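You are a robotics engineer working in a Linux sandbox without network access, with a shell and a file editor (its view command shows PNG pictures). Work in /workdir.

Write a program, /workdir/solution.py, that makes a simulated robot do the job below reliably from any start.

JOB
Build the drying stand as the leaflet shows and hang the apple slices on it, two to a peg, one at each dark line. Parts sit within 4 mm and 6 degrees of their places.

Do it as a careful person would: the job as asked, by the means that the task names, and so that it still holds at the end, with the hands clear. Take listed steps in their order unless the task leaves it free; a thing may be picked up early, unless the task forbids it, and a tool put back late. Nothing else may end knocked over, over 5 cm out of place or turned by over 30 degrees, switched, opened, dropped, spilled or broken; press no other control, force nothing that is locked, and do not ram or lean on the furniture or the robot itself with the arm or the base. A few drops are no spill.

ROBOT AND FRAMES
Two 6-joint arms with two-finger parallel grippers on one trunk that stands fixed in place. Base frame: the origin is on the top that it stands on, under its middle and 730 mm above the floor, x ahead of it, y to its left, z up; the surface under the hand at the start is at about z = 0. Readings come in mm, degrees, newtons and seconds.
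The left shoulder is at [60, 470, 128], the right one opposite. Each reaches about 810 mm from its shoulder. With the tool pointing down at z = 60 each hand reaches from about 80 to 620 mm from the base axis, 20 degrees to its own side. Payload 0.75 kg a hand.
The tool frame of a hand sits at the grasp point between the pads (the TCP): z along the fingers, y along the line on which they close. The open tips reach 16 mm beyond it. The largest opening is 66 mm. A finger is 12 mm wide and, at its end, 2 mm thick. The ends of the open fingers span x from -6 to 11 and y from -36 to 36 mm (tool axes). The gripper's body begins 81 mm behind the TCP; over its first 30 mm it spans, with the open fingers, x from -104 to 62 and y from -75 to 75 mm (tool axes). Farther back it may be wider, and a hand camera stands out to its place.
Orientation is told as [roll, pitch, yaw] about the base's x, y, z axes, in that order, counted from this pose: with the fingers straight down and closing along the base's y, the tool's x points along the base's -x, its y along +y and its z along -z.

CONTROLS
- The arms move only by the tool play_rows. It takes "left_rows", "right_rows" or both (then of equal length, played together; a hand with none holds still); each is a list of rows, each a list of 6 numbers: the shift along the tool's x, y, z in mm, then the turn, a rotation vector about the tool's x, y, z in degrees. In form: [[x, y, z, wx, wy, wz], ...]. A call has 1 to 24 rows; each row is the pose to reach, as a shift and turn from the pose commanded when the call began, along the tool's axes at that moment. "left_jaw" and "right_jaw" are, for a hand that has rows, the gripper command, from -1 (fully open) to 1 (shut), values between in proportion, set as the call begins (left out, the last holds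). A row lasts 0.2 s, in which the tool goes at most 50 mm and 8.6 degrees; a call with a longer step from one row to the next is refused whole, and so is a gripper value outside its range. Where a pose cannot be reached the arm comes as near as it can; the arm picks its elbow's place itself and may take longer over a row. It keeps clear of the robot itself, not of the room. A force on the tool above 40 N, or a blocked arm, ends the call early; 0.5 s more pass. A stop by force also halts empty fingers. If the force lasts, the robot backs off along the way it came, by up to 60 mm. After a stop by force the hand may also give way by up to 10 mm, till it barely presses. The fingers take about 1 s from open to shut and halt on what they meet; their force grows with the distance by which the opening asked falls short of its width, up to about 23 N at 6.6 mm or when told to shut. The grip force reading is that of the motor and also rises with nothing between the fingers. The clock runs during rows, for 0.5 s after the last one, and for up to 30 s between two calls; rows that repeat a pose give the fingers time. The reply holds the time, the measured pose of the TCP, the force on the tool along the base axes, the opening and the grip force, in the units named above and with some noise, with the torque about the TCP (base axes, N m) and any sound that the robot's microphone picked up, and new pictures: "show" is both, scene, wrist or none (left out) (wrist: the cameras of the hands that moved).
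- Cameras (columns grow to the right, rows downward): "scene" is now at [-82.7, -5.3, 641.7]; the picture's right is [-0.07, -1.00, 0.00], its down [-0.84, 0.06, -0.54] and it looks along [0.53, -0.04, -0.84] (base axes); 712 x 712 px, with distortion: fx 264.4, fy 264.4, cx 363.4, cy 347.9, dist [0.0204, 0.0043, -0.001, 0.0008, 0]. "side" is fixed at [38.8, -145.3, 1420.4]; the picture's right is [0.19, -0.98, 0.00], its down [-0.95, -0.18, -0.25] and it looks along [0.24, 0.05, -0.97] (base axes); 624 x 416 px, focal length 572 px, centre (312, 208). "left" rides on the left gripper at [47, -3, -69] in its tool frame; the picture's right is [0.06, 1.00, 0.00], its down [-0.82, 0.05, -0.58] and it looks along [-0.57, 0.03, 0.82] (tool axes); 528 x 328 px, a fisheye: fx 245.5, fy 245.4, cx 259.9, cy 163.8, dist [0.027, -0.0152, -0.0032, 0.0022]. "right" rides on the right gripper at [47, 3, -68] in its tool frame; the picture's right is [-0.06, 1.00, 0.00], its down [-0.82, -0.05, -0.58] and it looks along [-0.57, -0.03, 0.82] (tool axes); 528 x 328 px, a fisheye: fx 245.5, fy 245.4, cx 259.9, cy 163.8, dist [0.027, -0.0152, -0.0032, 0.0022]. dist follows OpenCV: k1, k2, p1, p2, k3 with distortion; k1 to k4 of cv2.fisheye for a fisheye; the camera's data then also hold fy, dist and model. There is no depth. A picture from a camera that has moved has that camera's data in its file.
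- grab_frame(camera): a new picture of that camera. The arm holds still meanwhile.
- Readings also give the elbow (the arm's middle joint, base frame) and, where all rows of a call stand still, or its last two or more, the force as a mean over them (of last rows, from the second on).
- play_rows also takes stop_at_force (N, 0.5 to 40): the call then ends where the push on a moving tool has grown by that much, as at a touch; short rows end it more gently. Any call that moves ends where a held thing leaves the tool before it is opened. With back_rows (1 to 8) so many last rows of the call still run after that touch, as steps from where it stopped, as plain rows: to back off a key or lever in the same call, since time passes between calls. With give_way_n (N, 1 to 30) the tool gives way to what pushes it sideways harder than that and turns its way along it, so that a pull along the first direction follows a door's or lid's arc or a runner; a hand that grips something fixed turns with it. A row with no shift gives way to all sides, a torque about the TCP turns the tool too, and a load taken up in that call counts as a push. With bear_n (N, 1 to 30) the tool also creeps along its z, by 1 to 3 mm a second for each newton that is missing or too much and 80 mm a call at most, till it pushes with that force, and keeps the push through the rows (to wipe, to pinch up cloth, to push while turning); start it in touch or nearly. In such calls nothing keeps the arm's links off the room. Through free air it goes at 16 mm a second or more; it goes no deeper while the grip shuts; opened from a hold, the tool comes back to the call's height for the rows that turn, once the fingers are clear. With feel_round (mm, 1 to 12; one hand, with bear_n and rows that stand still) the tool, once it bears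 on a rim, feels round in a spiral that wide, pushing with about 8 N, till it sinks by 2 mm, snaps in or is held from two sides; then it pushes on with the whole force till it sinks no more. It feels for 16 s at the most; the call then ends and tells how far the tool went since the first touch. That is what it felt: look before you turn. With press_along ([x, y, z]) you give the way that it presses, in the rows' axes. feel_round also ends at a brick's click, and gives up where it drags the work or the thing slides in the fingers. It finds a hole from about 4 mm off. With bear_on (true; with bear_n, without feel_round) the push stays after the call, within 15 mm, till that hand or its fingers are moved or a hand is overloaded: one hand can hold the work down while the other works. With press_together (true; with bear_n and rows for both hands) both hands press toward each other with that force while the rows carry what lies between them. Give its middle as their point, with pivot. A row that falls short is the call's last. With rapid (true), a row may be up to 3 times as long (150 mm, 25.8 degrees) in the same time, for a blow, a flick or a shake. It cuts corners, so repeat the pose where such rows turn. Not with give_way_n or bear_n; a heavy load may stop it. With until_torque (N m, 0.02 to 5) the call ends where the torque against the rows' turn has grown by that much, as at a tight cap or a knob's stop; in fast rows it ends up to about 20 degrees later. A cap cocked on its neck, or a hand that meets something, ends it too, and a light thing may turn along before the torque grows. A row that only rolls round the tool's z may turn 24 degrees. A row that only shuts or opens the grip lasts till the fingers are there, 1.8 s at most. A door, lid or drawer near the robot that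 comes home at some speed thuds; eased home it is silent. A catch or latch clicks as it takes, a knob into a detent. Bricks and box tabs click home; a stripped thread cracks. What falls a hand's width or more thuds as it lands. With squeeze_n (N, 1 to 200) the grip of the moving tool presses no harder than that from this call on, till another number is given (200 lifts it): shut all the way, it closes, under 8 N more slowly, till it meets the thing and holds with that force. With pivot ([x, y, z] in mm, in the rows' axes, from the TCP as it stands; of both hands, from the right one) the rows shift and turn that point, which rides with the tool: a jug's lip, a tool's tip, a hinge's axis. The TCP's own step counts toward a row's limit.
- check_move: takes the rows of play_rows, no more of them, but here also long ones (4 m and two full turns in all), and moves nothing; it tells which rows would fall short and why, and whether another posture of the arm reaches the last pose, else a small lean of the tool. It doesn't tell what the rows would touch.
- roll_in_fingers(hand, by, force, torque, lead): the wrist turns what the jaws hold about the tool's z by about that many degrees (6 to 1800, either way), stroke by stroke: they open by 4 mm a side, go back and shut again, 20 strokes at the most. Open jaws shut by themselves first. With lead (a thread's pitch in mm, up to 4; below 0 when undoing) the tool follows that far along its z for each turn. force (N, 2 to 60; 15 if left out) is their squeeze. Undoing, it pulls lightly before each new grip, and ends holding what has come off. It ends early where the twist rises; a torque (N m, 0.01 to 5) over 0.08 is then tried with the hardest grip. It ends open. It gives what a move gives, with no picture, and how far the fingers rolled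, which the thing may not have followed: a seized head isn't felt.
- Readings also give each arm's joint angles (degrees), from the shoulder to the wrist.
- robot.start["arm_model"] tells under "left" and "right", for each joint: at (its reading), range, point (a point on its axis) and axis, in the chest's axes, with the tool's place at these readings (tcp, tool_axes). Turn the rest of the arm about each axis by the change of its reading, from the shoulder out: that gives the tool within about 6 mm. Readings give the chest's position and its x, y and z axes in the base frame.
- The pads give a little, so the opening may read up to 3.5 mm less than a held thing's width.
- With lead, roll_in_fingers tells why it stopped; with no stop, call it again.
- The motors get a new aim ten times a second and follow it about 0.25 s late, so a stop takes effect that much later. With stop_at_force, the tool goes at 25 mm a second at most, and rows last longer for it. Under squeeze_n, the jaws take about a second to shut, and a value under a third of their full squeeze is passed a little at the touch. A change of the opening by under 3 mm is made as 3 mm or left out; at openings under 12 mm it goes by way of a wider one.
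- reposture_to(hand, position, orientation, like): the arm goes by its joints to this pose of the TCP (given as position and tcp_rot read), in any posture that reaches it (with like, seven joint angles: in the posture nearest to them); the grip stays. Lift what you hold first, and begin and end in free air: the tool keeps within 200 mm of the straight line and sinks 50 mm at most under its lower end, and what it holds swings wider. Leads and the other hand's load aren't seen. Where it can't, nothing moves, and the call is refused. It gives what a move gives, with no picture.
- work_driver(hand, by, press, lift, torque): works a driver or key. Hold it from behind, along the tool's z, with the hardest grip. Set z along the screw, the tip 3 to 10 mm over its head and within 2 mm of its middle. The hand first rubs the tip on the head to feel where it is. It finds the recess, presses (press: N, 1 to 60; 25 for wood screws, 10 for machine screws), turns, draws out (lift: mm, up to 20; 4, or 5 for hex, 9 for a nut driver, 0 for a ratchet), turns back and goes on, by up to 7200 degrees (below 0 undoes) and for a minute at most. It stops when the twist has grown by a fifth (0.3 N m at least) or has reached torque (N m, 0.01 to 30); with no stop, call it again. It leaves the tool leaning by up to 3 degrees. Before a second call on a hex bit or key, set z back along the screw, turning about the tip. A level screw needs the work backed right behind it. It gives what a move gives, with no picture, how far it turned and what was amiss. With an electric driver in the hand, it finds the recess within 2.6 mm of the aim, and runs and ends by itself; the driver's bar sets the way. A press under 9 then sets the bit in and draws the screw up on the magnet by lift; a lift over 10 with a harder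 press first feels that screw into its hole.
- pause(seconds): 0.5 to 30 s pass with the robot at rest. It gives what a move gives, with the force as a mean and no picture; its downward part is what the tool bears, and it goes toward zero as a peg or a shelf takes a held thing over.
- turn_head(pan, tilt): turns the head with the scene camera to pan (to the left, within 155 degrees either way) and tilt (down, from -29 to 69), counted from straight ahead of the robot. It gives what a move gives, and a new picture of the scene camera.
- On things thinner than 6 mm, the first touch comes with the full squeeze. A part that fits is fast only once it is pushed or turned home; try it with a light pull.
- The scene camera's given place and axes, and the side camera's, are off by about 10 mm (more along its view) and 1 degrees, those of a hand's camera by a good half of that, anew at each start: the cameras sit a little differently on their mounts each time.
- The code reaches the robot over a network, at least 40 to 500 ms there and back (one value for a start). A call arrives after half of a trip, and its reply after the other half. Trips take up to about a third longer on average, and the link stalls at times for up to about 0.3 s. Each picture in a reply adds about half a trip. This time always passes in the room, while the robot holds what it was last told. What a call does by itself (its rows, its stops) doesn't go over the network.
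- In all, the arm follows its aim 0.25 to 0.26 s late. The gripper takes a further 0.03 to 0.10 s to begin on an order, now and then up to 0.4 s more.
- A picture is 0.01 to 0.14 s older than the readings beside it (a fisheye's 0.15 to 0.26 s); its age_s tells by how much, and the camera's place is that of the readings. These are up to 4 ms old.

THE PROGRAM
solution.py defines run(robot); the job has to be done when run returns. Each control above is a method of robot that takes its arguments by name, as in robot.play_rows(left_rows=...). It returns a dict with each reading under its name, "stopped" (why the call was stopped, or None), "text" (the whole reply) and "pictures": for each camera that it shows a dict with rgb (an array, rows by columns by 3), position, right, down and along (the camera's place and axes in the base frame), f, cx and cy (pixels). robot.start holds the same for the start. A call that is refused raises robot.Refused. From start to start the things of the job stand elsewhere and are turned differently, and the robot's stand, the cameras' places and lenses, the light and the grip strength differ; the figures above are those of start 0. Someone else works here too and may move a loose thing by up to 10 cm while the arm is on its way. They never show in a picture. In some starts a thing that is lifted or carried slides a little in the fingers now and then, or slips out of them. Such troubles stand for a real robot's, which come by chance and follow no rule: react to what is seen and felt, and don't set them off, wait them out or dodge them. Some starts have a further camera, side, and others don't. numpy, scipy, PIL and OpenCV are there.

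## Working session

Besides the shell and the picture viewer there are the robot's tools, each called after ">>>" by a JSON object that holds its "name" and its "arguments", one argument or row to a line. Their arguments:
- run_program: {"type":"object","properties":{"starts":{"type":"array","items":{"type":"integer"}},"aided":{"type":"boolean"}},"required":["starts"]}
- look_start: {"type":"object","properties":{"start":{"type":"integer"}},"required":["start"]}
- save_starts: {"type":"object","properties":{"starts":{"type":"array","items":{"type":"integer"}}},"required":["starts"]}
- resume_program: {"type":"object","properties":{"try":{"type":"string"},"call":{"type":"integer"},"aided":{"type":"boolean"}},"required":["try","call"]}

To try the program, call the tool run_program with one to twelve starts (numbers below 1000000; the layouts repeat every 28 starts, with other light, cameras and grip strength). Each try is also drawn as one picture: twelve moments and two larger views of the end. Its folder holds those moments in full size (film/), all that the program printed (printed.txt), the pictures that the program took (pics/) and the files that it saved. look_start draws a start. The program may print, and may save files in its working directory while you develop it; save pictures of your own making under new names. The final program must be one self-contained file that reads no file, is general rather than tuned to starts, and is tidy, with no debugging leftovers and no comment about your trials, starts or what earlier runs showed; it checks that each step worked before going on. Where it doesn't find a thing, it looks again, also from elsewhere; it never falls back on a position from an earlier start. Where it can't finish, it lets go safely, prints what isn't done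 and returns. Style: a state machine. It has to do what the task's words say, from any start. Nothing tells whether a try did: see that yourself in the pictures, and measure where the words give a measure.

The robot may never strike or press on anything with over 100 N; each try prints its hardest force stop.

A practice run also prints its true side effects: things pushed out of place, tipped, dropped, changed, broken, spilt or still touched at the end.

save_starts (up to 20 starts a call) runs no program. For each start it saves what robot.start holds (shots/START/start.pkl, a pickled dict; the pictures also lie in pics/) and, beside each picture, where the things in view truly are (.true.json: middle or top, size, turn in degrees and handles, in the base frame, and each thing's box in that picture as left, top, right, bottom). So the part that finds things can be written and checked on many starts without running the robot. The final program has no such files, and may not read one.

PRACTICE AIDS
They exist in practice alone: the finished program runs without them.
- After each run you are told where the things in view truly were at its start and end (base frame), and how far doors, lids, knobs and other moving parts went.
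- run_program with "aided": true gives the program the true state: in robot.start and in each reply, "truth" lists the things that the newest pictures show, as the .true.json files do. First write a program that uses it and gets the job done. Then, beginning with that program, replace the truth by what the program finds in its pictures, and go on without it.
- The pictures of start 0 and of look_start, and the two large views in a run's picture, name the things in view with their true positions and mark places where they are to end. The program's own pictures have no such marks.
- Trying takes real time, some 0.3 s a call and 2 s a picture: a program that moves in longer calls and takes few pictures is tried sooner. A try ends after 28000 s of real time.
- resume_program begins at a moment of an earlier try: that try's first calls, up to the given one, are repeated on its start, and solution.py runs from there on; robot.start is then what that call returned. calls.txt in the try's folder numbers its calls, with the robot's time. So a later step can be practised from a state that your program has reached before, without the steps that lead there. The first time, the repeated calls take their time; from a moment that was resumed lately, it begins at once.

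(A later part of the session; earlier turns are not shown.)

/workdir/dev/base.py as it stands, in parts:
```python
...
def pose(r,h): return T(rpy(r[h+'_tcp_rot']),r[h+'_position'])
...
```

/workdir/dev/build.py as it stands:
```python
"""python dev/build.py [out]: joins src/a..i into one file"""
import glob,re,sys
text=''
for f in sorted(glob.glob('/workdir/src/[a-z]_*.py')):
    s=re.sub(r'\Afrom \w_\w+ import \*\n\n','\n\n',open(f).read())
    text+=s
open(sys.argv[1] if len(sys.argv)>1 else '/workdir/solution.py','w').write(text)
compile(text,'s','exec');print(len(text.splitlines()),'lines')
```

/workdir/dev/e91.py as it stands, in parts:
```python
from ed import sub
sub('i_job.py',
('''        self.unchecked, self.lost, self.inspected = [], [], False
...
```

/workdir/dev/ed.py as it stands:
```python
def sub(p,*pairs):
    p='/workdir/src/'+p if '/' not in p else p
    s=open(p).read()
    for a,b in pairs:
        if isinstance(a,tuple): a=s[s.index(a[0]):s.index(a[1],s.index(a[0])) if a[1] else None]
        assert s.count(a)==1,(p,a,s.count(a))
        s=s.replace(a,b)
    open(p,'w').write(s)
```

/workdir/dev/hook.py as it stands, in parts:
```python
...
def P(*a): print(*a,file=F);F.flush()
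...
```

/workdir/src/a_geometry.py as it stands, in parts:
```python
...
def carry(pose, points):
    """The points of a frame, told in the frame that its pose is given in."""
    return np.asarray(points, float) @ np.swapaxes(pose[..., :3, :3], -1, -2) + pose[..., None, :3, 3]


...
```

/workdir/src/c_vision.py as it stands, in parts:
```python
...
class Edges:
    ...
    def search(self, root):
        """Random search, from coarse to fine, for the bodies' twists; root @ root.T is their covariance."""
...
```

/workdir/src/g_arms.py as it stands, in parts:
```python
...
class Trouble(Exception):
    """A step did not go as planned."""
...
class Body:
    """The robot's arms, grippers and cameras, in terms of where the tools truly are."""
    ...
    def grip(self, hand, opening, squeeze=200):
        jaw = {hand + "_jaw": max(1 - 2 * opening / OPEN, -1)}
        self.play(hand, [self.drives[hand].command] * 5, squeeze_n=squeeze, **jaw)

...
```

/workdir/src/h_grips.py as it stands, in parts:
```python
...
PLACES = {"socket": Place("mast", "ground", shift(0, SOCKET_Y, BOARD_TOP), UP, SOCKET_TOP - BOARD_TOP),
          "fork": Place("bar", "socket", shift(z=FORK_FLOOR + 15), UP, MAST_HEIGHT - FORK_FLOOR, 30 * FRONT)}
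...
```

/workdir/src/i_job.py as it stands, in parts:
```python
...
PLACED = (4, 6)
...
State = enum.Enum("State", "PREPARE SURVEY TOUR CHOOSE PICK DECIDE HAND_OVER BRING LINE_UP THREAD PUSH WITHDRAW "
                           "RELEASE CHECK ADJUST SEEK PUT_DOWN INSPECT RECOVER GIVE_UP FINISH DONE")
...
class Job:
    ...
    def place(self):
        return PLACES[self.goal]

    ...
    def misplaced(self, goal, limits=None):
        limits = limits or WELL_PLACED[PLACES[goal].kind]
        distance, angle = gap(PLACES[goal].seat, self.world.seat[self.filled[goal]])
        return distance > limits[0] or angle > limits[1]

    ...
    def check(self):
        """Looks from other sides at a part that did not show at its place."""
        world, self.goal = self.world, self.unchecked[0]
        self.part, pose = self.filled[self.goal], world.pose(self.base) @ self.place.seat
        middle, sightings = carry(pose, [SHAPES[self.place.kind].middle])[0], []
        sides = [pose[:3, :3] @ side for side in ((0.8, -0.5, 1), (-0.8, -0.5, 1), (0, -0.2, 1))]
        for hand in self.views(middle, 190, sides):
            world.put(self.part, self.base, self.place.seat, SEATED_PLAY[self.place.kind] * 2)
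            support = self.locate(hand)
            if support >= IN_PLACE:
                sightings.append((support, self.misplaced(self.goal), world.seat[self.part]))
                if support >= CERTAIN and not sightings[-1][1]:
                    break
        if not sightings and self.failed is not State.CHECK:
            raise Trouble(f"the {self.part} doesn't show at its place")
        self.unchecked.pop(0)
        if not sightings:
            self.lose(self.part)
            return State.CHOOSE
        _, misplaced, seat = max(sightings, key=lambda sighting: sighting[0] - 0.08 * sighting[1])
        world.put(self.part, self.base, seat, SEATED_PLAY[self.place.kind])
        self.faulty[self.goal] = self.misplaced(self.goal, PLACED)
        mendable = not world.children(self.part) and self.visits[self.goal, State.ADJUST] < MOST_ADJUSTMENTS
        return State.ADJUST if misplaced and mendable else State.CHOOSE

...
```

```bash
cd /workdir/dev; PYTHONPATH=. python - <<'E'
from ed import sub
sub('i_job.py',
('''        middle, sightings = carry(pose, [SHAPES[self.place.kind].middle])[0], []
''','''        middle, sightings, faults = carry(pose, [SHAPES[self.place.kind].middle])[0], [], []
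'''),
('''                sightings.append((support, self.misplaced(self.goal), world.seat[self.part]))
''','''                sightings.append((support, self.misplaced(self.goal), world.seat[self.part]))
                faults.append(self.misplaced(self.goal, PLACED))
'''),
('''        self.faulty[self.goal] = self.misplaced(self.goal, PLACED)
''','''        self.faulty[self.goal] = misplaced and np.mean(faults) > 0.5
'''))
E
cat > exp5.py <<'E'
"""practice only: opens the fingers in the middle of a carry, to exercise the recovery"""
import hook,numpy as np,os,re
J=hook.J
def run(robot,kinds=('peg','slice')):
    seed=int(re.search(r'start(\d+)',os.getcwd()).group(1)) if 'start' in os.getcwd() else int(abs(robot.start['left_position'][0]*1000))
    R=np.random.default_rng(seed);st={}
    def tweak(job):
        goals=[]
        for k in kinds+(('mast',),('bar',),(),())[seed%4]:
            g=[g for g in J.PLACES if J.PLACES[g].kind==k];goals.append(g[R.integers(len(g))])
        hook.P('will drop at',goals)
        p0,t0=J.Body.play,J.Body.travel
        def travel(b,hand,tool):
            st['on']=job.goal in goals and job.hand==hand and job.state in(J.State.BRING,J.State.HAND_OVER) and (job.state is J.State.BRING or R.random()<.5)
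            try: t0(b,hand,tool)
            finally: st['on']=False
        def play(b,hand,commands,**o):
            if not st.get('on') or len(commands)<8: return p0(b,hand,commands,**o)
            st['on']=False;goals.remove(job.goal);k=int(R.integers(1,len(commands)-4))
            p0(b,hand,commands[:k]);p0(b,hand,commands[k:k+3],**{hand+'_jaw':-.5});b.grip(hand,0)
            hook.P('DROPPED',job.part,b.world.pose(job.part)[:3,3].round());b.drives[hand].command=None
            raise J.Trouble('dropped on purpose')
        J.Body.play,J.Body.travel=play,travel
    hook.run(robot,tweak=tweak)
E
cd ..; cat > solution.py <<'E'
import sys
sys.path.insert(0, '/workdir/dev')
import exp5


def run(robot):
    exp5.run(robot)
E
python -c "
import sys;sys.path.insert(0,'dev');import exp5"; rm -rf runs/040_*/lk runs/040_*/pics
```

```text
(no output)
```

>>> {"name": "run_program", "arguments": {
  "starts": [0,2,3,5,7,9,10,13,14,15,20,24]
}}

```text
start 0: the program ran to its end; ended at 1271 s after 487 calls; force stops 0; side effects: gr peg on the floor; picture: runs/041_start0/film.png
truly, at the start (base frame, mm): drying stand foot middle [497.0, -120.0, 29.0], turned 180.0 degrees; forked mast middle [362.0, 287.0, 73.0], turned 162.0 degrees; cross bar middle [190.0, -94.0, 15.0], turned 88.0 degrees; drying peg middle [334.0, 147.0, 27.0], turned -101.0 degrees; cored apple slice middle [424.0, -364.0, 38.0], turned -103.0 degrees; cored apple slice middle [406.0, -442.0, 38.0], turned -103.0 degrees; drying peg middle [326.0, 104.0, 27.0], turned -101.0 degrees; cored apple slice middle [467.0, -374.0, 38.0], turned -103.0 degrees; cored apple slice middle [449.0, -451.0, 38.0], turned -103.0 degrees; drying peg middle [318.0, 65.0, 27.0],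 turned -101.0 degrees; cored apple slice middle [510.0, -383.0, 38.0], turned -103.0 degrees; cored apple slice middle [492.0, -461.0, 38.0], turned -103.0 degrees; drying peg middle [310.0, 24.0, 27.0], turned -101.0 degrees; cored apple slice middle [553.0, -393.0, 38.0], turned -103.0 degrees; cored apple slice middle [535.0, -471.0, 38.0], turned -103.0 degrees; peg rest middle [312.0, 86.0, 14.0], turned -101.0 degrees
truly, at the end (base frame, mm): drying stand foot middle [497.0, -120.0, 29.0], turned 180.0 degrees; forked mast middle [497.0, -175.0, 97.0], turned -179.0 degrees; cross bar middle [497.0, -175.0, 154.0], turned -178.0 degrees; drying peg middle [338.0, 657.0, -724.0], turned -26.0 degrees; cored apple slice middle [424.0, -364.0, 38.0], turned -103.0 degrees; cored apple slice middle [406.0, -442.0, 38.0], turned -103.0 degrees; drying peg middle [452.0, -120.0, 152.0], turned -178.0 degrees; cored apple slice middle [467.0, -374.0, 38.0], turned -103.0 degrees; cored apple slice middle [449.0, -451.0, 38.0], turned -103.0 degrees; drying peg middle [538.0, -117.0, 152.0], turned -176.0 degrees; cored apple slice middle [510.0, -383.0, 38.0], turned -103.0 degrees; cored apple slice middle [492.0, -461.0, 38.0], turned -103.0 degrees; drying peg middle [620.0, -114.0, 151.0], turned -178.0 degrees; cored apple slice middle [553.0, -393.0, 38.0], turned -103.0 degrees; cored apple slice middle [535.0, -471.0, 38.0], turned -103.0 degrees; slice rack middle [479.0, -417.0, 12.0], turned -103.0 degrees
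undone ['hole 4', 'inner line of peg 3', 'inner line of peg 1', 'inner line of peg 4', 'inner line of peg 2', 'outer line of peg 3', 'outer line of peg 1', 'outer line of peg 4', 'outer line of peg 2'] end DONE 5 calls 487 real 1290

start 2: the program ran to its end; ended at 1589 s after 772 calls; force stops 0; side effects: none; picture: runs/041_start2/film.png
truly, at the start (base frame, mm): drying stand foot middle [476.0, -133.0, 29.0], turned -176.0 degrees; forked mast middle [125.0, -63.0, 73.0], turned -44.0 degrees; cross bar middle [111.0, -272.0, 15.0], turned -39.0 degrees; drying peg middle [346.0, 179.0, 27.0], turned -123.0 degrees; cored apple slice middle [310.0, -298.0, 38.0], turned -107.0 degrees; cored apple slice middle [287.0, -375.0, 38.0], turned -107.0 degrees; drying peg middle [322.0, 142.0, 27.0], turned -123.0 degrees; cored apple slice middle [352.0, -311.0, 38.0], turned -107.0 degrees; cored apple slice middle [329.0, -388.0, 38.0], turned -107.0 degrees; drying peg middle [300.0, 108.0, 27.0], turned -123.0 degrees; cored apple slice middle [394.0, -324.0, 38.0], turned -107.0 degrees; cored apple slice middle [371.0, -401.0, 38.0], turned -107.0 degrees; drying peg middle [278.0, 73.0, 27.0], turned -123.0 degrees; cored apple slice middle [436.0, -337.0, 38.0], turned -107.0 degrees; cored apple slice middle [413.0, -414.0, 38.0], turned -107.0 degrees; peg rest middle [303.0, 130.0, 14.0], turned -123.0 degrees
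truly, at the end (base frame, mm): drying stand foot middle [476.0, -134.0, 29.0], turned -176.0 degrees; forked mast middle [480.0, -187.0, 97.0], turned -176.0 degrees; cross bar middle [479.0, -185.0, 155.0], turned 4.0 degrees; drying peg middle [350.0, -137.0, 149.0], turned 156.0 degrees; cored apple slice middle [352.0, -146.0, 144.0], turned -175.0 degrees; cored apple slice middle [431.0, -141.0, 143.0], turned 10.0 degrees; drying peg middle [431.0, -131.0, 148.0], turned -177.0 degrees; cored apple slice middle [428.0, -96.0, 138.0], turned 7.0 degrees; cored apple slice middle [603.0, -127.0, 143.0], turned 23.0 degrees; drying peg middle [518.0, -125.0, 148.0], turned -173.0 degrees; cored apple slice middle [348.0, -99.0, 139.0], turned -176.0 degrees; cored apple slice middle [518.0, -135.0, 143.0], turned 13.0 degrees; drying peg middle [602.0, -119.0, 148.0], turned -177.0 degrees; cored apple slice middle [514.0, -89.0, 138.0], turned 11.0 degrees; cored apple slice middle [602.0, -83.0, 138.0], turned 20.0 degrees; slice rack middle [361.0, -356.0, 12.0], turned -107.0 degrees
undone [] end DONE 14 calls 772 real 1686

start 3: the program ran to its end; ended at 1165 s after 440 calls; force stops 0; side effects: none; picture: runs/041_start3/film.png
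truly, at the start (base frame, mm): drying stand foot middle [479.0, -190.0, 29.0], turned 3.0 degrees; forked mast middle [261.0, 34.0, 73.0], turned 120.0 degrees; cross bar middle [120.0, -219.0, 15.0], turned 82.0 degrees; drying peg middle [345.0, 267.0, 27.0], turned -80.0 degrees; cored apple slice middle [245.0, -406.0, 38.0], turned -75.0 degrees; cored apple slice middle [266.0, -484.0, 38.0], turned -75.0 degrees; drying peg middle [353.0, 224.0, 27.0], turned -80.0 degrees; cored apple slice middle [287.0, -395.0, 38.0], turned -75.0 degrees; cored apple slice middle [308.0, -472.0, 38.0], turned -75.0 degrees; drying peg middle [360.0, 184.0, 27.0], turned -80.0 degrees; cored apple slice middle [330.0, -384.0, 38.0], turned -75.0 degrees; cored apple slice middle [351.0, -461.0, 38.0], turned -75.0 degrees; drying peg middle [367.0, 143.0, 27.0], turned -80.0 degrees; cored apple slice middle [372.0, -372.0, 38.0], turned -75.0 degrees; cored apple slice middle [393.0, -450.0, 38.0], turned -75.0 degrees; peg rest middle [347.0, 202.0, 14.0], turned -80.0 degrees
truly, at the end (base frame, mm): drying stand foot middle [479.0, -190.0, 29.0], turned 3.0 degrees; forked mast middle [476.0, -135.0, 97.0], turned 3.0 degrees; cross bar middle [476.0, -135.0, 154.0], turned -179.0 degrees; drying peg middle [433.0, -193.0, 152.0], turned -178.0 degrees; cored apple slice middle [245.0, -406.0, 38.0], turned -75.0 degrees; cored apple slice middle [266.0, -484.0, 38.0], turned -75.0 degrees; drying peg middle [522.0, -191.0, 152.0], turned -180.0 degrees; cored apple slice middle [287.0, -395.0, 38.0], turned -75.0 degrees; cored apple slice middle [308.0, -472.0, 38.0], turned -75.0 degrees; drying peg middle [604.0, -190.0, 152.0], turned -180.0 degrees;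 cored apple slice middle [330.0, -384.0, 38.0], turned -75.0 degrees; cored apple slice middle [351.0, -461.0, 38.0], turned -75.0 degrees; drying peg middle [351.0, -95.0, 6.0], turned 92.0 degrees; cored apple slice middle [372.0, -372.0, 38.0], turned -75.0 degrees; cored apple slice middle [393.0, -450.0, 38.0], turned -75.0 degrees; slice rack middle [319.0, -428.0, 12.0], turned -75.0 degrees
undone ['hole 1', 'inner line of peg 2', 'inner line of peg 4', 'inner line of peg 1', 'inner line of peg 3', 'outer line of peg 2', 'outer line of peg 4', 'outer line of peg 1', 'outer line of peg 3'] end DONE 5 calls 440 real 1317

start 5: the program ran to its end; ended at 1640 s after 762 calls; force stops 0; side effects: none; picture: runs/041_start5/film.png
truly, at the start (base frame, mm): drying stand foot middle [413.0, -188.0, 29.0], turned -179.0 degrees; forked mast middle [309.0, 42.0, 73.0], turned -89.0 degrees; cross bar middle [175.0, -134.0, 15.0], turned -75.0 degrees; drying peg middle [312.0, 245.0, 27.0], turned -55.0 degrees; cored apple slice middle [237.0, -429.0, 38.0], turned -53.0 degrees; cored apple slice middle [285.0, -494.0, 38.0], turned -53.0 degrees; drying peg middle [336.0, 209.0, 27.0], turned -55.0 degrees; cored apple slice middle [273.0, -403.0, 38.0], turned -53.0 degrees; cored apple slice middle [320.0, -467.0, 38.0], turned -53.0 degrees; drying peg middle [360.0, 176.0, 27.0], turned -55.0 degrees; cored apple slice middle [308.0, -377.0, 38.0], turned -53.0 degrees; cored apple slice middle [356.0, -441.0, 38.0], turned -53.0 degrees; drying peg middle [383.0, 142.0, 27.0], turned -55.0 degrees; cored apple slice middle [343.0, -350.0, 38.0], turned -53.0 degrees; cored apple slice middle [391.0, -414.0, 38.0], turned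 -53.0 degrees; peg rest middle [340.0, 187.0, 14.0], turned -55.0 degrees
truly, at the end (base frame, mm): drying stand foot middle [413.0, -188.0, 29.0], turned -179.0 degrees; forked mast middle [413.0, -241.0, 97.0], turned -179.0 degrees; cross bar middle [413.0, -239.0, 155.0], turned 1.0 degrees; drying peg middle [288.0, -184.0, 148.0], turned -151.0 degrees; cored apple slice middle [370.0, -190.0, 143.0], turned 20.0 degrees; cored apple slice middle [289.0, -193.0, 143.0], turned -179.0 degrees; drying peg middle [369.0, -183.0, 148.0], turned 174.0 degrees; cored apple slice middle [537.0, -191.0, 143.0], turned -177.0 degrees; cored apple slice middle [458.0, -192.0, 143.0], turned 7.0 degrees; drying peg middle [458.0, -181.0, 148.0], turned 179.0 degrees; cored apple slice middle [371.0, -147.0, 138.0], turned -179.0 degrees; cored apple slice middle [538.0, -144.0, 138.0], turned -173.0 degrees; drying peg middle [537.0, -180.0, 148.0], turned -175.0 degrees; cored apple slice middle [289.0, -148.0, 138.0], turned 7.0 degrees; cored apple slice middle [457.0, -145.0, 138.0], turned -177.0 degrees; slice rack middle [312.0, -423.0, 12.0], turned -53.0 degrees
undone [] end DONE 14 calls 762 real 1787

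start 7: the program ran to its end; ended at 927 s after 378 calls; force stops 0; side effects: none; picture: runs/041_start7/film.png
truly, at the start (base frame, mm): drying stand foot middle [392.0, -165.0, 29.0], turned 166.0 degrees; forked mast middle [260.0, 261.0, 73.0], turned 73.0 degrees; cross bar middle [138.0, -165.0, 15.0], turned -90.0 degrees; drying peg middle [424.0, 145.0, 27.0], turned -113.0 degrees; cored apple slice middle [419.0, -387.0, 38.0], turned -79.0 degrees; cored apple slice middle [434.0, -466.0, 38.0], turned -79.0 degrees; drying peg middle [407.0, 105.0, 27.0], turned -113.0 degrees; cored apple slice middle [462.0, -379.0, 38.0], turned -79.0 degrees; cored apple slice middle [477.0, -457.0, 38.0], turned -79.0 degrees; drying peg middle [391.0, 68.0, 27.0], turned -113.0 degrees; cored apple slice middle [505.0, -371.0, 38.0], turned -79.0 degrees; cored apple slice middle [520.0, -449.0, 38.0], turned -79.0 degrees; drying peg middle [374.0, 29.0, 27.0], turned -113.0 degrees; cored apple slice middle [548.0, -362.0, 38.0], turned -79.0 degrees; cored apple slice middle [563.0, -441.0, 38.0], turned -79.0 degrees; peg rest middle [389.0, 90.0, 14.0], turned -113.0 degrees
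truly, at the end (base frame, mm): drying stand foot middle [392.0, -165.0, 29.0], turned 166.0 degrees; forked mast middle [378.0, -218.0, 97.0], turned -14.0 degrees; cross bar middle [378.0, -218.0, 154.0], turned -13.0 degrees; drying peg middle [376.0, -43.0, 6.0], turned -96.0 degrees; cored apple slice middle [419.0, -387.0, 38.0], turned -79.0 degrees; cored apple slice middle [434.0, -466.0, 38.0], turned -79.0 degrees; drying peg middle [349.0, -152.0, 151.0], turned 166.0 degrees; cored apple slice middle [462.0, -379.0, 38.0], turned -79.0 degrees; cored apple slice middle [477.0, -457.0, 38.0], turned -79.0 degrees; drying peg middle [436.0, -173.0, 151.0], turned 164.0 degrees; cored apple slice middle [505.0, -371.0, 38.0], turned -79.0 degrees; cored apple slice middle [520.0, -449.0, 38.0], turned -79.0 degrees; drying peg middle [511.0, -191.0, 151.0], turned 168.0 degrees; cored apple slice middle [548.0, -362.0, 38.0], turned -79.0 degrees; cored apple slice middle [563.0, -441.0, 38.0], turned -79.0 degrees; slice rack middle [491.0, -414.0, 12.0], turned -79.0 degrees
undone ['hole 4', 'inner line of peg 3', 'inner line of peg 1', 'inner line of peg 4', 'inner line of peg 2', 'outer line of peg 3', 'outer line of peg 1', 'outer line of peg 4', 'outer line of peg 2'] end DONE 5 calls 378 real 1124

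start 9: the program ran to its end; ended at 898 s after 359 calls; force stops 0; side effects: gr peg on the floor; picture: runs/041_start9/film.png
truly, at the start (base frame, mm): drying stand foot middle [455.0, -136.0, 29.0], turned -95.0 degrees; forked mast middle [277.0, 116.0, 73.0], turned -81.0 degrees; cross bar middle [151.0, -53.0, 15.0], turned -85.0 degrees; drying peg middle [491.0, 211.0, 27.0], turned -107.0 degrees; cored apple slice middle [458.0, -399.0, 38.0], turned -115.0 degrees; cored apple slice middle [425.0, -471.0, 38.0], turned -115.0 degrees; drying peg middle [478.0, 170.0, 27.0], turned -107.0 degrees; cored apple slice middle [498.0, -417.0, 38.0], turned -115.0 degrees; cored apple slice middle [465.0, -490.0, 38.0], turned -115.0 degrees; drying peg middle [466.0, 131.0, 27.0], turned -107.0 degrees; cored apple slice middle [538.0, -435.0, 38.0], turned -115.0 degrees; cored apple slice middle [505.0, -508.0, 38.0], turned -115.0 degrees; drying peg middle [454.0, 91.0, 27.0], turned -107.0 degrees; cored apple slice middle [578.0, -454.0, 38.0], turned -115.0 degrees; cored apple slice middle [545.0, -526.0, 38.0], turned -115.0 degrees; peg rest middle [463.0, 154.0, 14.0], turned -107.0 degrees
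truly, at the end (base frame, mm): drying stand foot middle [455.0, -136.0, 29.0], turned -95.0 degrees; forked mast middle [510.0, -141.0, 97.0], turned -95.0 degrees; cross bar middle [510.0, -141.0, 154.0], turned 84.0 degrees; drying peg middle [491.0, 212.0, 27.0], turned -107.0 degrees; cored apple slice middle [458.0, -399.0, 38.0], turned -115.0 degrees; cored apple slice middle [425.0, -471.0, 38.0], turned -115.0 degrees; drying peg middle [478.0, 171.0, 27.0], turned -107.0 degrees; cored apple slice middle [498.0, -417.0, 38.0], turned -115.0 degrees; cored apple slice middle [465.0, -490.0, 38.0], turned -115.0 degrees; drying peg middle [369.0, 641.0, -724.0], turned 112.0 degrees; cored apple slice middle [538.0, -435.0, 38.0], turned -115.0 degrees; cored apple slice middle [505.0, -508.0, 38.0], turned -115.0 degrees; drying peg middle [466.0, -12.0, 152.0], turned -96.0 degrees; cored apple slice middle [578.0, -454.0, 38.0], turned -115.0 degrees; cored apple slice middle [545.0, -526.0, 38.0], turned -115.0 degrees; slice rack middle [502.0, -462.0, 12.0], turned -115.0 degrees
undone ['hole 2', 'hole 3', 'hole 4', 'inner line of peg 3', 'inner line of peg 1', 'inner line of peg 4', 'inner line of peg 2', 'outer line of peg 3', 'outer line of peg 1', 'outer line of peg 4', 'outer line of peg 2'] end DONE 3 calls 359 real 1008

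start 10: the program ran to its end; ended at 1510 s after 663 calls; force stops 0; side effects: none; picture: runs/041_start10/film.png
truly, at the start (base frame, mm): drying stand foot middle [441.0, -90.0, 29.0], turned -94.0 degrees; forked mast middle [305.0, 167.0, 73.0], turned 2.0 degrees; cross bar middle [222.0, -65.0, 15.0], turned 98.0 degrees; drying peg middle [445.0, 311.0, 27.0], turned -101.0 degrees; cored apple slice middle [348.0, -372.0, 38.0], turned -99.0 degrees; cored apple slice middle [336.0, -451.0, 38.0], turned -99.0 degrees; drying peg middle [437.0, 269.0, 27.0], turned -101.0 degrees; cored apple slice middle [392.0, -379.0, 38.0], turned -99.0 degrees; cored apple slice middle [380.0, -458.0, 38.0], turned -99.0 degrees; drying peg middle [430.0, 229.0, 27.0], turned -101.0 degrees; cored apple slice middle [435.0, -385.0, 38.0], turned -99.0 degrees; cored apple slice middle [424.0, -464.0, 38.0], turned -99.0 degrees; drying peg middle [422.0, 188.0, 27.0], turned -101.0 degrees; cored apple slice middle [479.0, -392.0, 38.0], turned -99.0 degrees; cored apple slice middle [467.0, -471.0, 38.0], turned -99.0 degrees; slice rack middle [408.0, -422.0, 12.0], turned -99.0 degrees
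truly, at the end (base frame, mm): drying stand foot middle [440.0, -90.0, 29.0], turned -94.0 degrees; forked mast middle [494.0, -94.0, 97.0], turned -94.0 degrees; cross bar middle [492.0, -94.0, 155.0], turned 86.0 degrees; drying peg middle [427.0, -214.0, 148.0], turned -122.0 degrees; cored apple slice middle [453.0, 35.0, 143.0], turned 107.0 degrees; cored apple slice middle [443.0, -137.0, 143.0], turned -95.0 degrees; drying peg middle [432.0, -136.0, 148.0], turned 85.0 degrees; cored apple slice middle [449.0, -49.0, 143.0], turned 95.0 degrees; cored apple slice middle [436.0, -215.0, 143.0], turned -95.0 degrees; drying peg middle [438.0, -48.0, 148.0], turned -96.0 degrees; cored apple slice middle [407.0, 37.0, 138.0], turned 94.0 degrees; cored apple slice middle [396.0, -133.0, 138.0], turned 87.0 degrees; drying peg middle [443.0, 34.0, 148.0], turned -98.0 degrees; cored apple slice middle [401.0, -46.0, 138.0], turned 92.0 degrees; cored apple slice middle [389.0, -213.0, 138.0], turned -113.0 degrees; slice rack middle [407.0, -422.0, 12.0], turned -98.0 degrees
undone [] end DONE 14 calls 663 real 1510

start 13: the program ran to its end; ended at 1639 s after 726 calls; force stops 0; side effects: none; picture: runs/041_start13/film.png
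truly, at the start (base frame, mm): drying stand foot middle [353.0, -129.0, 29.0], turned 86.0 degrees; forked mast middle [253.0, 102.0, 73.0], turned 168.0 degrees; cross bar middle [111.0, 2.0, 15.0], turned 99.0 degrees; drying peg middle [427.0, 217.0, 27.0], turned -105.0 degrees; cored apple slice middle [283.0, -485.0, 38.0], turned -58.0 degrees; cored apple slice middle [326.0, -552.0, 38.0], turned -58.0 degrees; drying peg middle [416.0, 175.0, 27.0], turned -105.0 degrees; cored apple slice middle [320.0, -461.0, 38.0], turned -58.0 degrees; cored apple slice middle [363.0, -528.0, 38.0], turned -58.0 degrees; drying peg middle [405.0, 136.0, 27.0], turned -105.0 degrees; cored apple slice middle [358.0, -437.0, 38.0], turned -58.0 degrees; cored apple slice middle [400.0, -505.0, 38.0], turned -58.0 degrees; drying peg middle [394.0, 96.0, 27.0], turned -105.0 degrees; cored apple slice middle [395.0, -414.0, 38.0], turned -58.0 degrees; cored apple slice middle [438.0, -481.0, 38.0], turned -58.0 degrees; slice rack middle [360.0, -483.0, 12.0], turned -58.0 degrees
truly, at the end (base frame, mm): drying stand foot middle [353.0, -129.0, 29.0], turned 86.0 degrees; forked mast middle [300.0, -126.0, 97.0], turned 86.0 degrees; cross bar middle [302.0, -126.0, 155.0], turned -94.0 degrees; drying peg middle [349.0, -255.0, 148.0], turned -93.0 degrees; cored apple slice middle [345.0, -174.0, 143.0], turned 80.0 degrees; cored apple slice middle [340.0, -255.0, 143.0], turned -92.0 degrees; drying peg middle [355.0, -174.0, 148.0], turned -95.0 degrees; cored apple slice middle [357.0, -4.0, 143.0], turned -102.0 degrees; cored apple slice middle [390.0, -176.0, 138.0], turned 84.0 degrees; drying peg middle [362.0, -88.0, 148.0], turned 88.0 degrees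; cored apple slice middle [352.0, -87.0, 143.0], turned 81.0 degrees; cored apple slice middle [384.0, -258.0, 138.0], turned 83.0 degrees; drying peg middle [368.0, -6.0, 148.0], turned 84.0 degrees; cored apple slice middle [405.0, -8.0, 138.0], turned 74.0 degrees; cored apple slice middle [398.0, -91.0, 138.0], turned -98.0 degrees; slice rack middle [360.0, -483.0, 12.0], turned -57.0 degrees
undone [] end DONE 14 calls 726 real 1604

start 14: the program ran to its end; ended at 1927 s after 757 calls; force stops 0; side effects: none; picture: runs/041_start14/film.png
truly, at the start (base frame, mm): drying stand foot middle [397.0, -158.0, 29.0], turned 104.0 degrees; forked mast middle [170.0, 111.0, 73.0], turned 3.0 degrees; cross bar middle [208.0, -209.0, 15.0], turned -102.0 degrees; drying peg middle [395.0, 203.0, 27.0], turned -75.0 degrees; cored apple slice middle [401.0, -396.0, 38.0], turned -88.0 degrees; cored apple slice middle [403.0, -476.0, 38.0], turned -88.0 degrees; drying peg middle [406.0, 160.0, 27.0], turned -75.0 degrees; cored apple slice middle [445.0, -395.0, 38.0], turned -88.0 degrees; cored apple slice middle [447.0, -475.0, 38.0], turned -88.0 degrees; drying peg middle [416.0, 121.0, 27.0], turned -75.0 degrees; cored apple slice middle [489.0, -393.0, 38.0], turned -88.0 degrees; cored apple slice middle [491.0, -473.0, 38.0], turned -88.0 degrees; drying peg middle [427.0, 81.0, 27.0], turned -75.0 degrees; cored apple slice middle [533.0, -392.0, 38.0], turned -88.0 degrees; cored apple slice middle [535.0, -472.0, 38.0], turned -88.0 degrees; peg rest middle [401.0, 138.0, 14.0], turned -75.0 degrees
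truly, at the end (base frame, mm): drying stand foot middle [397.0, -158.0, 29.0], turned 104.0 degrees; forked mast middle [345.0, -172.0, 97.0], turned -76.0 degrees; cross bar middle [347.0, -172.0, 155.0], turned -76.0 degrees; drying peg middle [433.0, -279.0, 148.0], turned -85.0 degrees; cored apple slice middle [528.0, -75.0, 4.0], turned 48.0 degrees; cored apple slice middle [404.0, -205.0, 143.0], turned -78.0 degrees; drying peg middle [413.0, -202.0, 148.0], turned 132.0 degrees; cored apple slice middle [424.0, -280.0, 143.0], turned -77.0 degrees; cored apple slice middle [363.0, -39.0, 144.0], turned -84.0 degrees; drying peg middle [391.0, -113.0, 149.0], turned 135.0 degrees; cored apple slice middle [449.0, -193.0, 138.0], turned 97.0 degrees; cored apple slice middle [379.0, -115.0, 144.0], turned -80.0 degrees; drying peg middle [372.0, -37.0, 149.0], turned 107.0 degrees; cored apple slice middle [468.0, -270.0, 138.0], turned 97.0 degrees; cored apple slice middle [406.0, -30.0, 139.0], turned -81.0 degrees; slice rack middle [466.0, -434.0, 12.0], turned -89.0 degrees
undone ['outer line of peg 3'] end DONE 13 calls 757 real 1890

start 15: the program ran to its end; ended at 1576 s after 733 calls; force stops 0; side effects: none; picture: runs/041_start15/film.png
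truly, at the start (base frame, mm): drying stand foot middle [552.0, -181.0, 29.0], turned -173.0 degrees; forked mast middle [230.0, -189.0, 73.0], turned -164.0 degrees; cross bar middle [305.0, 21.0, 15.0], turned -174.0 degrees; drying peg middle [456.0, 218.0, 27.0], turned -118.0 degrees; cored apple slice middle [399.0, -453.0, 38.0], turned -63.0 degrees; cored apple slice middle [436.0, -525.0, 38.0], turned -63.0 degrees; drying peg middle [436.0, 180.0, 27.0], turned -118.0 degrees; cored apple slice middle [439.0, -433.0, 38.0], turned -63.0 degrees; cored apple slice middle [475.0, -505.0, 38.0], turned -63.0 degrees; drying peg middle [417.0, 144.0, 27.0], turned -118.0 degrees; cored apple slice middle [478.0, -413.0, 38.0], turned -63.0 degrees; cored apple slice middle [514.0, -485.0, 38.0], turned -63.0 degrees; drying peg middle [397.0, 107.0, 27.0], turned -118.0 degrees; cored apple slice middle [517.0, -393.0, 38.0], turned -63.0 degrees; cored apple slice middle [553.0, -465.0, 38.0], turned -63.0 degrees; peg rest middle [417.0, 167.0, 14.0], turned -118.0 degrees
truly, at the end (base frame, mm): drying stand foot middle [552.0, -181.0, 29.0], turned -173.0 degrees; forked mast middle [558.0, -234.0, 97.0], turned -173.0 degrees; cross bar middle [557.0, -232.0, 155.0], turned -173.0 degrees; drying peg middle [426.0, -191.0, 148.0], turned 8.0 degrees; cored apple slice middle [505.0, -190.0, 143.0], turned -171.0 degrees; cored apple slice middle [428.0, -201.0, 143.0], turned 13.0 degrees; drying peg middle [505.0, -181.0, 148.0], turned 12.0 degrees; cored apple slice middle [676.0, -168.0, 143.0], turned 25.0 degrees; cored apple slice middle [596.0, -181.0, 143.0], turned 29.0 degrees; drying peg middle [594.0, -170.0, 148.0], turned 9.0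 degrees; cored apple slice middle [499.0, -146.0, 138.0], turned -147.0 degrees; cored apple slice middle [668.0, -124.0, 138.0], turned 33.0 degrees; drying peg middle [674.0, -160.0, 148.0], turned 12.0 degrees; cored apple slice middle [421.0, -155.0, 138.0], turned -175.0 degrees; cored apple slice middle [588.0, -134.0, 138.0], turned 17.0 degrees; slice rack middle [474.0, -460.0, 12.0], turned -63.0 degrees
undone [] end DONE 14 calls 733 real 1612

start 20: the program ran to its end; ended at 2481 s after 1099 calls; force stops 0; side effects: gr slice broken; picture: runs/041_start20/film.png
truly, at the start (base frame, mm): drying stand foot middle [392.0, -114.0, 29.0], turned 96.0 degrees; forked mast middle [154.0, -118.0, 73.0], turned 151.0 degrees; cross bar middle [238.0, -103.0, 15.0], turned -93.0 degrees; drying peg middle [432.0, 292.0, 27.0], turned -85.0 degrees; cored apple slice middle [367.0, -403.0, 38.0], turned -65.0 degrees; cored apple slice middle [401.0, -475.0, 38.0], turned -65.0 degrees; drying peg middle [436.0, 248.0, 27.0], turned -85.0 degrees; cored apple slice middle [406.0, -384.0, 38.0], turned -65.0 degrees; cored apple slice middle [441.0, -456.0, 38.0], turned -65.0 degrees; drying peg middle [440.0, 208.0, 27.0], turned -85.0 degrees; cored apple slice middle [446.0, -365.0, 38.0], turned -65.0 degrees; cored apple slice middle [480.0, -438.0, 38.0], turned -65.0 degrees; drying peg middle [444.0, 166.0, 27.0], turned -85.0 degrees; cored apple slice middle [486.0, -346.0, 38.0], turned -65.0 degrees; cored apple slice middle [520.0, -419.0, 38.0], turned -65.0 degrees; slice rack middle [443.0, -411.0, 12.0], turned -65.0 degrees
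truly, at the end (base frame, mm): drying stand foot middle [392.0, -114.0, 29.0], turned 96.0 degrees; forked mast middle [339.0, -120.0, 97.0], turned 96.0 degrees; cross bar middle [341.0, -120.0, 155.0], turned 96.0 degrees; drying peg middle [412.0, -239.0, 148.0], turned -116.0 degrees; cored apple slice middle [392.0, -161.0, 143.0], turned -104.0 degrees; cored apple slice middle [374.0, 8.0, 143.0], turned 86.0 degrees; drying peg middle [404.0, -160.0, 148.0], turned 127.0 degrees; cored apple slice middle [403.0, -241.0, 143.0], turned 93.0 degrees; cored apple slice middle [382.0, -67.0, 143.0], turned 78.0 degrees; drying peg middle [393.0, -67.0, 148.0], turned 129.0 degrees; cored apple slice middle [440.0, -155.0, 138.0], turned 90.0 degrees; cored apple slice middle [422.0, 13.0, 138.0], turned 82.0 degrees; drying peg middle [385.0, 9.0, 148.0], turned 91.0 degrees; cored apple slice middle [446.0, -235.0, 138.0], turned 92.0 degrees; cored apple slice middle [430.0, -61.0, 138.0], turned 76.0 degrees; slice rack middle [443.0, -411.0, 12.0], turned -65.0 degrees
undone ['inner line of peg 2'] end DONE 14 calls 1099 real 2548

start 24: the program ran to its end; ended at 911 s after 227 calls; force stops 0; side effects: none; picture: runs/041_start24/film.png
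truly, at the start (base frame, mm): drying stand foot middle [429.0, -169.0, 29.0], turned 174.0 degrees; forked mast middle [56.0, -130.0, 73.0], turned -70.0 degrees; cross bar middle [157.0, -94.0, 15.0], turned -94.0 degrees; drying peg middle [248.0, 250.0, 27.0], turned -60.0 degrees; cored apple slice middle [215.0, -358.0, 38.0], turned -85.0 degrees; cored apple slice middle [222.0, -437.0, 38.0], turned -85.0 degrees; drying peg middle [270.0, 212.0, 27.0], turned -60.0 degrees; cored apple slice middle [259.0, -354.0, 38.0], turned -85.0 degrees; cored apple slice middle [266.0, -433.0, 38.0], turned -85.0 degrees; drying peg middle [290.0, 177.0, 27.0], turned -60.0 degrees; cored apple slice middle [303.0, -350.0, 38.0], turned -85.0 degrees; cored apple slice middle [310.0, -430.0, 38.0], turned -85.0 degrees; drying peg middle [311.0, 141.0, 27.0], turned -60.0 degrees; cored apple slice middle [347.0, -346.0, 38.0], turned -85.0 degrees; cored apple slice middle [354.0, -426.0, 38.0], turned -85.0 degrees; peg rest middle [271.0, 190.0, 14.0], turned -60.0 degrees
truly, at the end (base frame, mm): drying stand foot middle [429.0, -169.0, 29.0], turned 174.0 degrees; forked mast middle [178.0, -166.0, 12.0], turned 83.0 degrees; cross bar middle [153.0, -94.0, 15.0], turned -97.0 degrees; drying peg middle [248.0, 250.0, 27.0], turned -60.0 degrees; cored apple slice middle [215.0, -358.0, 38.0], turned -85.0 degrees; cored apple slice middle [222.0, -437.0, 38.0], turned -85.0 degrees; drying peg middle [270.0, 212.0, 27.0], turned -60.0 degrees; cored apple slice middle [259.0, -354.0, 38.0], turned -85.0 degrees; cored apple slice middle [266.0, -433.0, 38.0], turned -85.0 degrees; drying peg middle [290.0, 177.0, 27.0], turned -60.0 degrees; cored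 apple slice middle [303.0, -350.0, 38.0], turned -85.0 degrees; cored apple slice middle [310.0, -430.0, 38.0], turned -85.0 degrees; drying peg middle [311.0, 141.0, 27.0], turned -60.0 degrees; cored apple slice middle [347.0, -346.0, 38.0], turned -85.0 degrees; cored apple slice middle [354.0, -426.0, 38.0], turned -85.0 degrees; slice rack middle [284.0, -392.0, 12.0], turned -85.0 degrees
undone ['socket', 'fork', 'hole 1', 'hole 2', 'hole 3', 'hole 4', 'inner line of peg 3', 'inner line of peg 1', 'inner line of peg 4', 'inner line of peg 2', 'outer line of peg 3', 'outer line of peg 1', 'outer line of peg 4', 'outer line of peg 2'] end DONE 0 calls 227 real 1262
```

```bash
cd /workdir; python dev/build.py
for s in 0 2 3 5 7 9 10 13 14 15 20 24; do echo "# $s: $(grep -E 'DROPPED|Trouble' runs/041_start$s/log.txt | grep -v 'on purpose' | sed 's/Trouble in //' | cut -c1-70 | uniq -c | sed 's/^ *//' | tr '\n' '|' | cut -c1-600)"; done
```

```text
2342 lines
# 0: 1 DROPPED mast [345. 268.  57.]|1 DROPPED peg0 [386. 128. 110.]|1 PICK: the peg0 is not where it should be|1 PICK: the fingers missed the peg0|1 PICK: the peg0 is not where it should be|1 PICK: no hand can bring a peg to the hole 4|2 PICK: the peg0 is not where it should be|1 PICK: no hand can bring a peg to the hole 4|1 PICK: the peg0 is not where it should be|2 PICK: no hand can bring a peg to the hole 4|
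# 2: 1 DROPPED peg0 [389. 141. 103.]|1 DROPPED slice6 [ 522. -253.  256.]|
# 3: 1 DROPPED peg3 [425.  86.  89.]|11 PICK: no hand can bring a peg to the hole 1|
# 5: 1 DROPPED bar [ 175. -137.  140.]|1 DROPPED peg1 [ 367. -139.  164.]|4 PICK: the peg1 is not where it should be|1 DROPPED slice3 [ 491. -404.  460.]|
# 7: 1 DROPPED peg0 [309. -42.  84.]|10 PICK: no hand can bring a peg to the hole 4|
# 9: 1 DROPPED bar [ 485. -140.  215.]|1 DROPPED peg2 [491.  56. 182.]|5 PICK: the peg2 is not where it should be|1 PICK: the fingers missed the peg2|2 RECOVER: the right arm was stopped: out of reach|1 PICK: the peg2 is not where it should be|1 PICK: the fingers missed the peg2|
# 10: 1 DROPPED peg0 [242.  62. 292.]|1 DROPPED slice7 [ 323. -189.  145.]|
# 13: 1 DROPPED bar [ 321. -124.  232.]|1 DROPPED peg3 [378.  62. 201.]|1 DROPPED slice1 [ 349. -428.  131.]|
# 14: 1 DROPPED peg0 [421. 224.  72.]|1 DROPPED slice7 [ 541. -109.  227.]|11 PICK: no hand can bring a slice to the outer line of peg 3|
# 15: 1 DROPPED peg0 [417. -55. 294.]|1 DROPPED slice2 [ 530. -216.  322.]|
# 20: 1 DROPPED mast [ 213. -100.   67.]|1 PICK: the mast is not where it should be|1 DROPPED peg3 [442.  52. 120.]|1 PICK: the peg3 is not where it should be|3 PUSH: the peg3 is not where it should be|1 LINE_UP: the peg3 is not where it should be|1 PICK: the peg3 is not where it should be|1 DROPPED slice0 [ 549. -196.  171.]|1 HAND_OVER: the fingers missed the slice0|3 SEEK: the slice0 is nowhere to be seen|
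# 24: 1 DROPPED mast [ 371. -192.  111.]|1 SEEK: the bar is nowhere to be seen|9 PICK: no hand can bring a mast to the socket|
```

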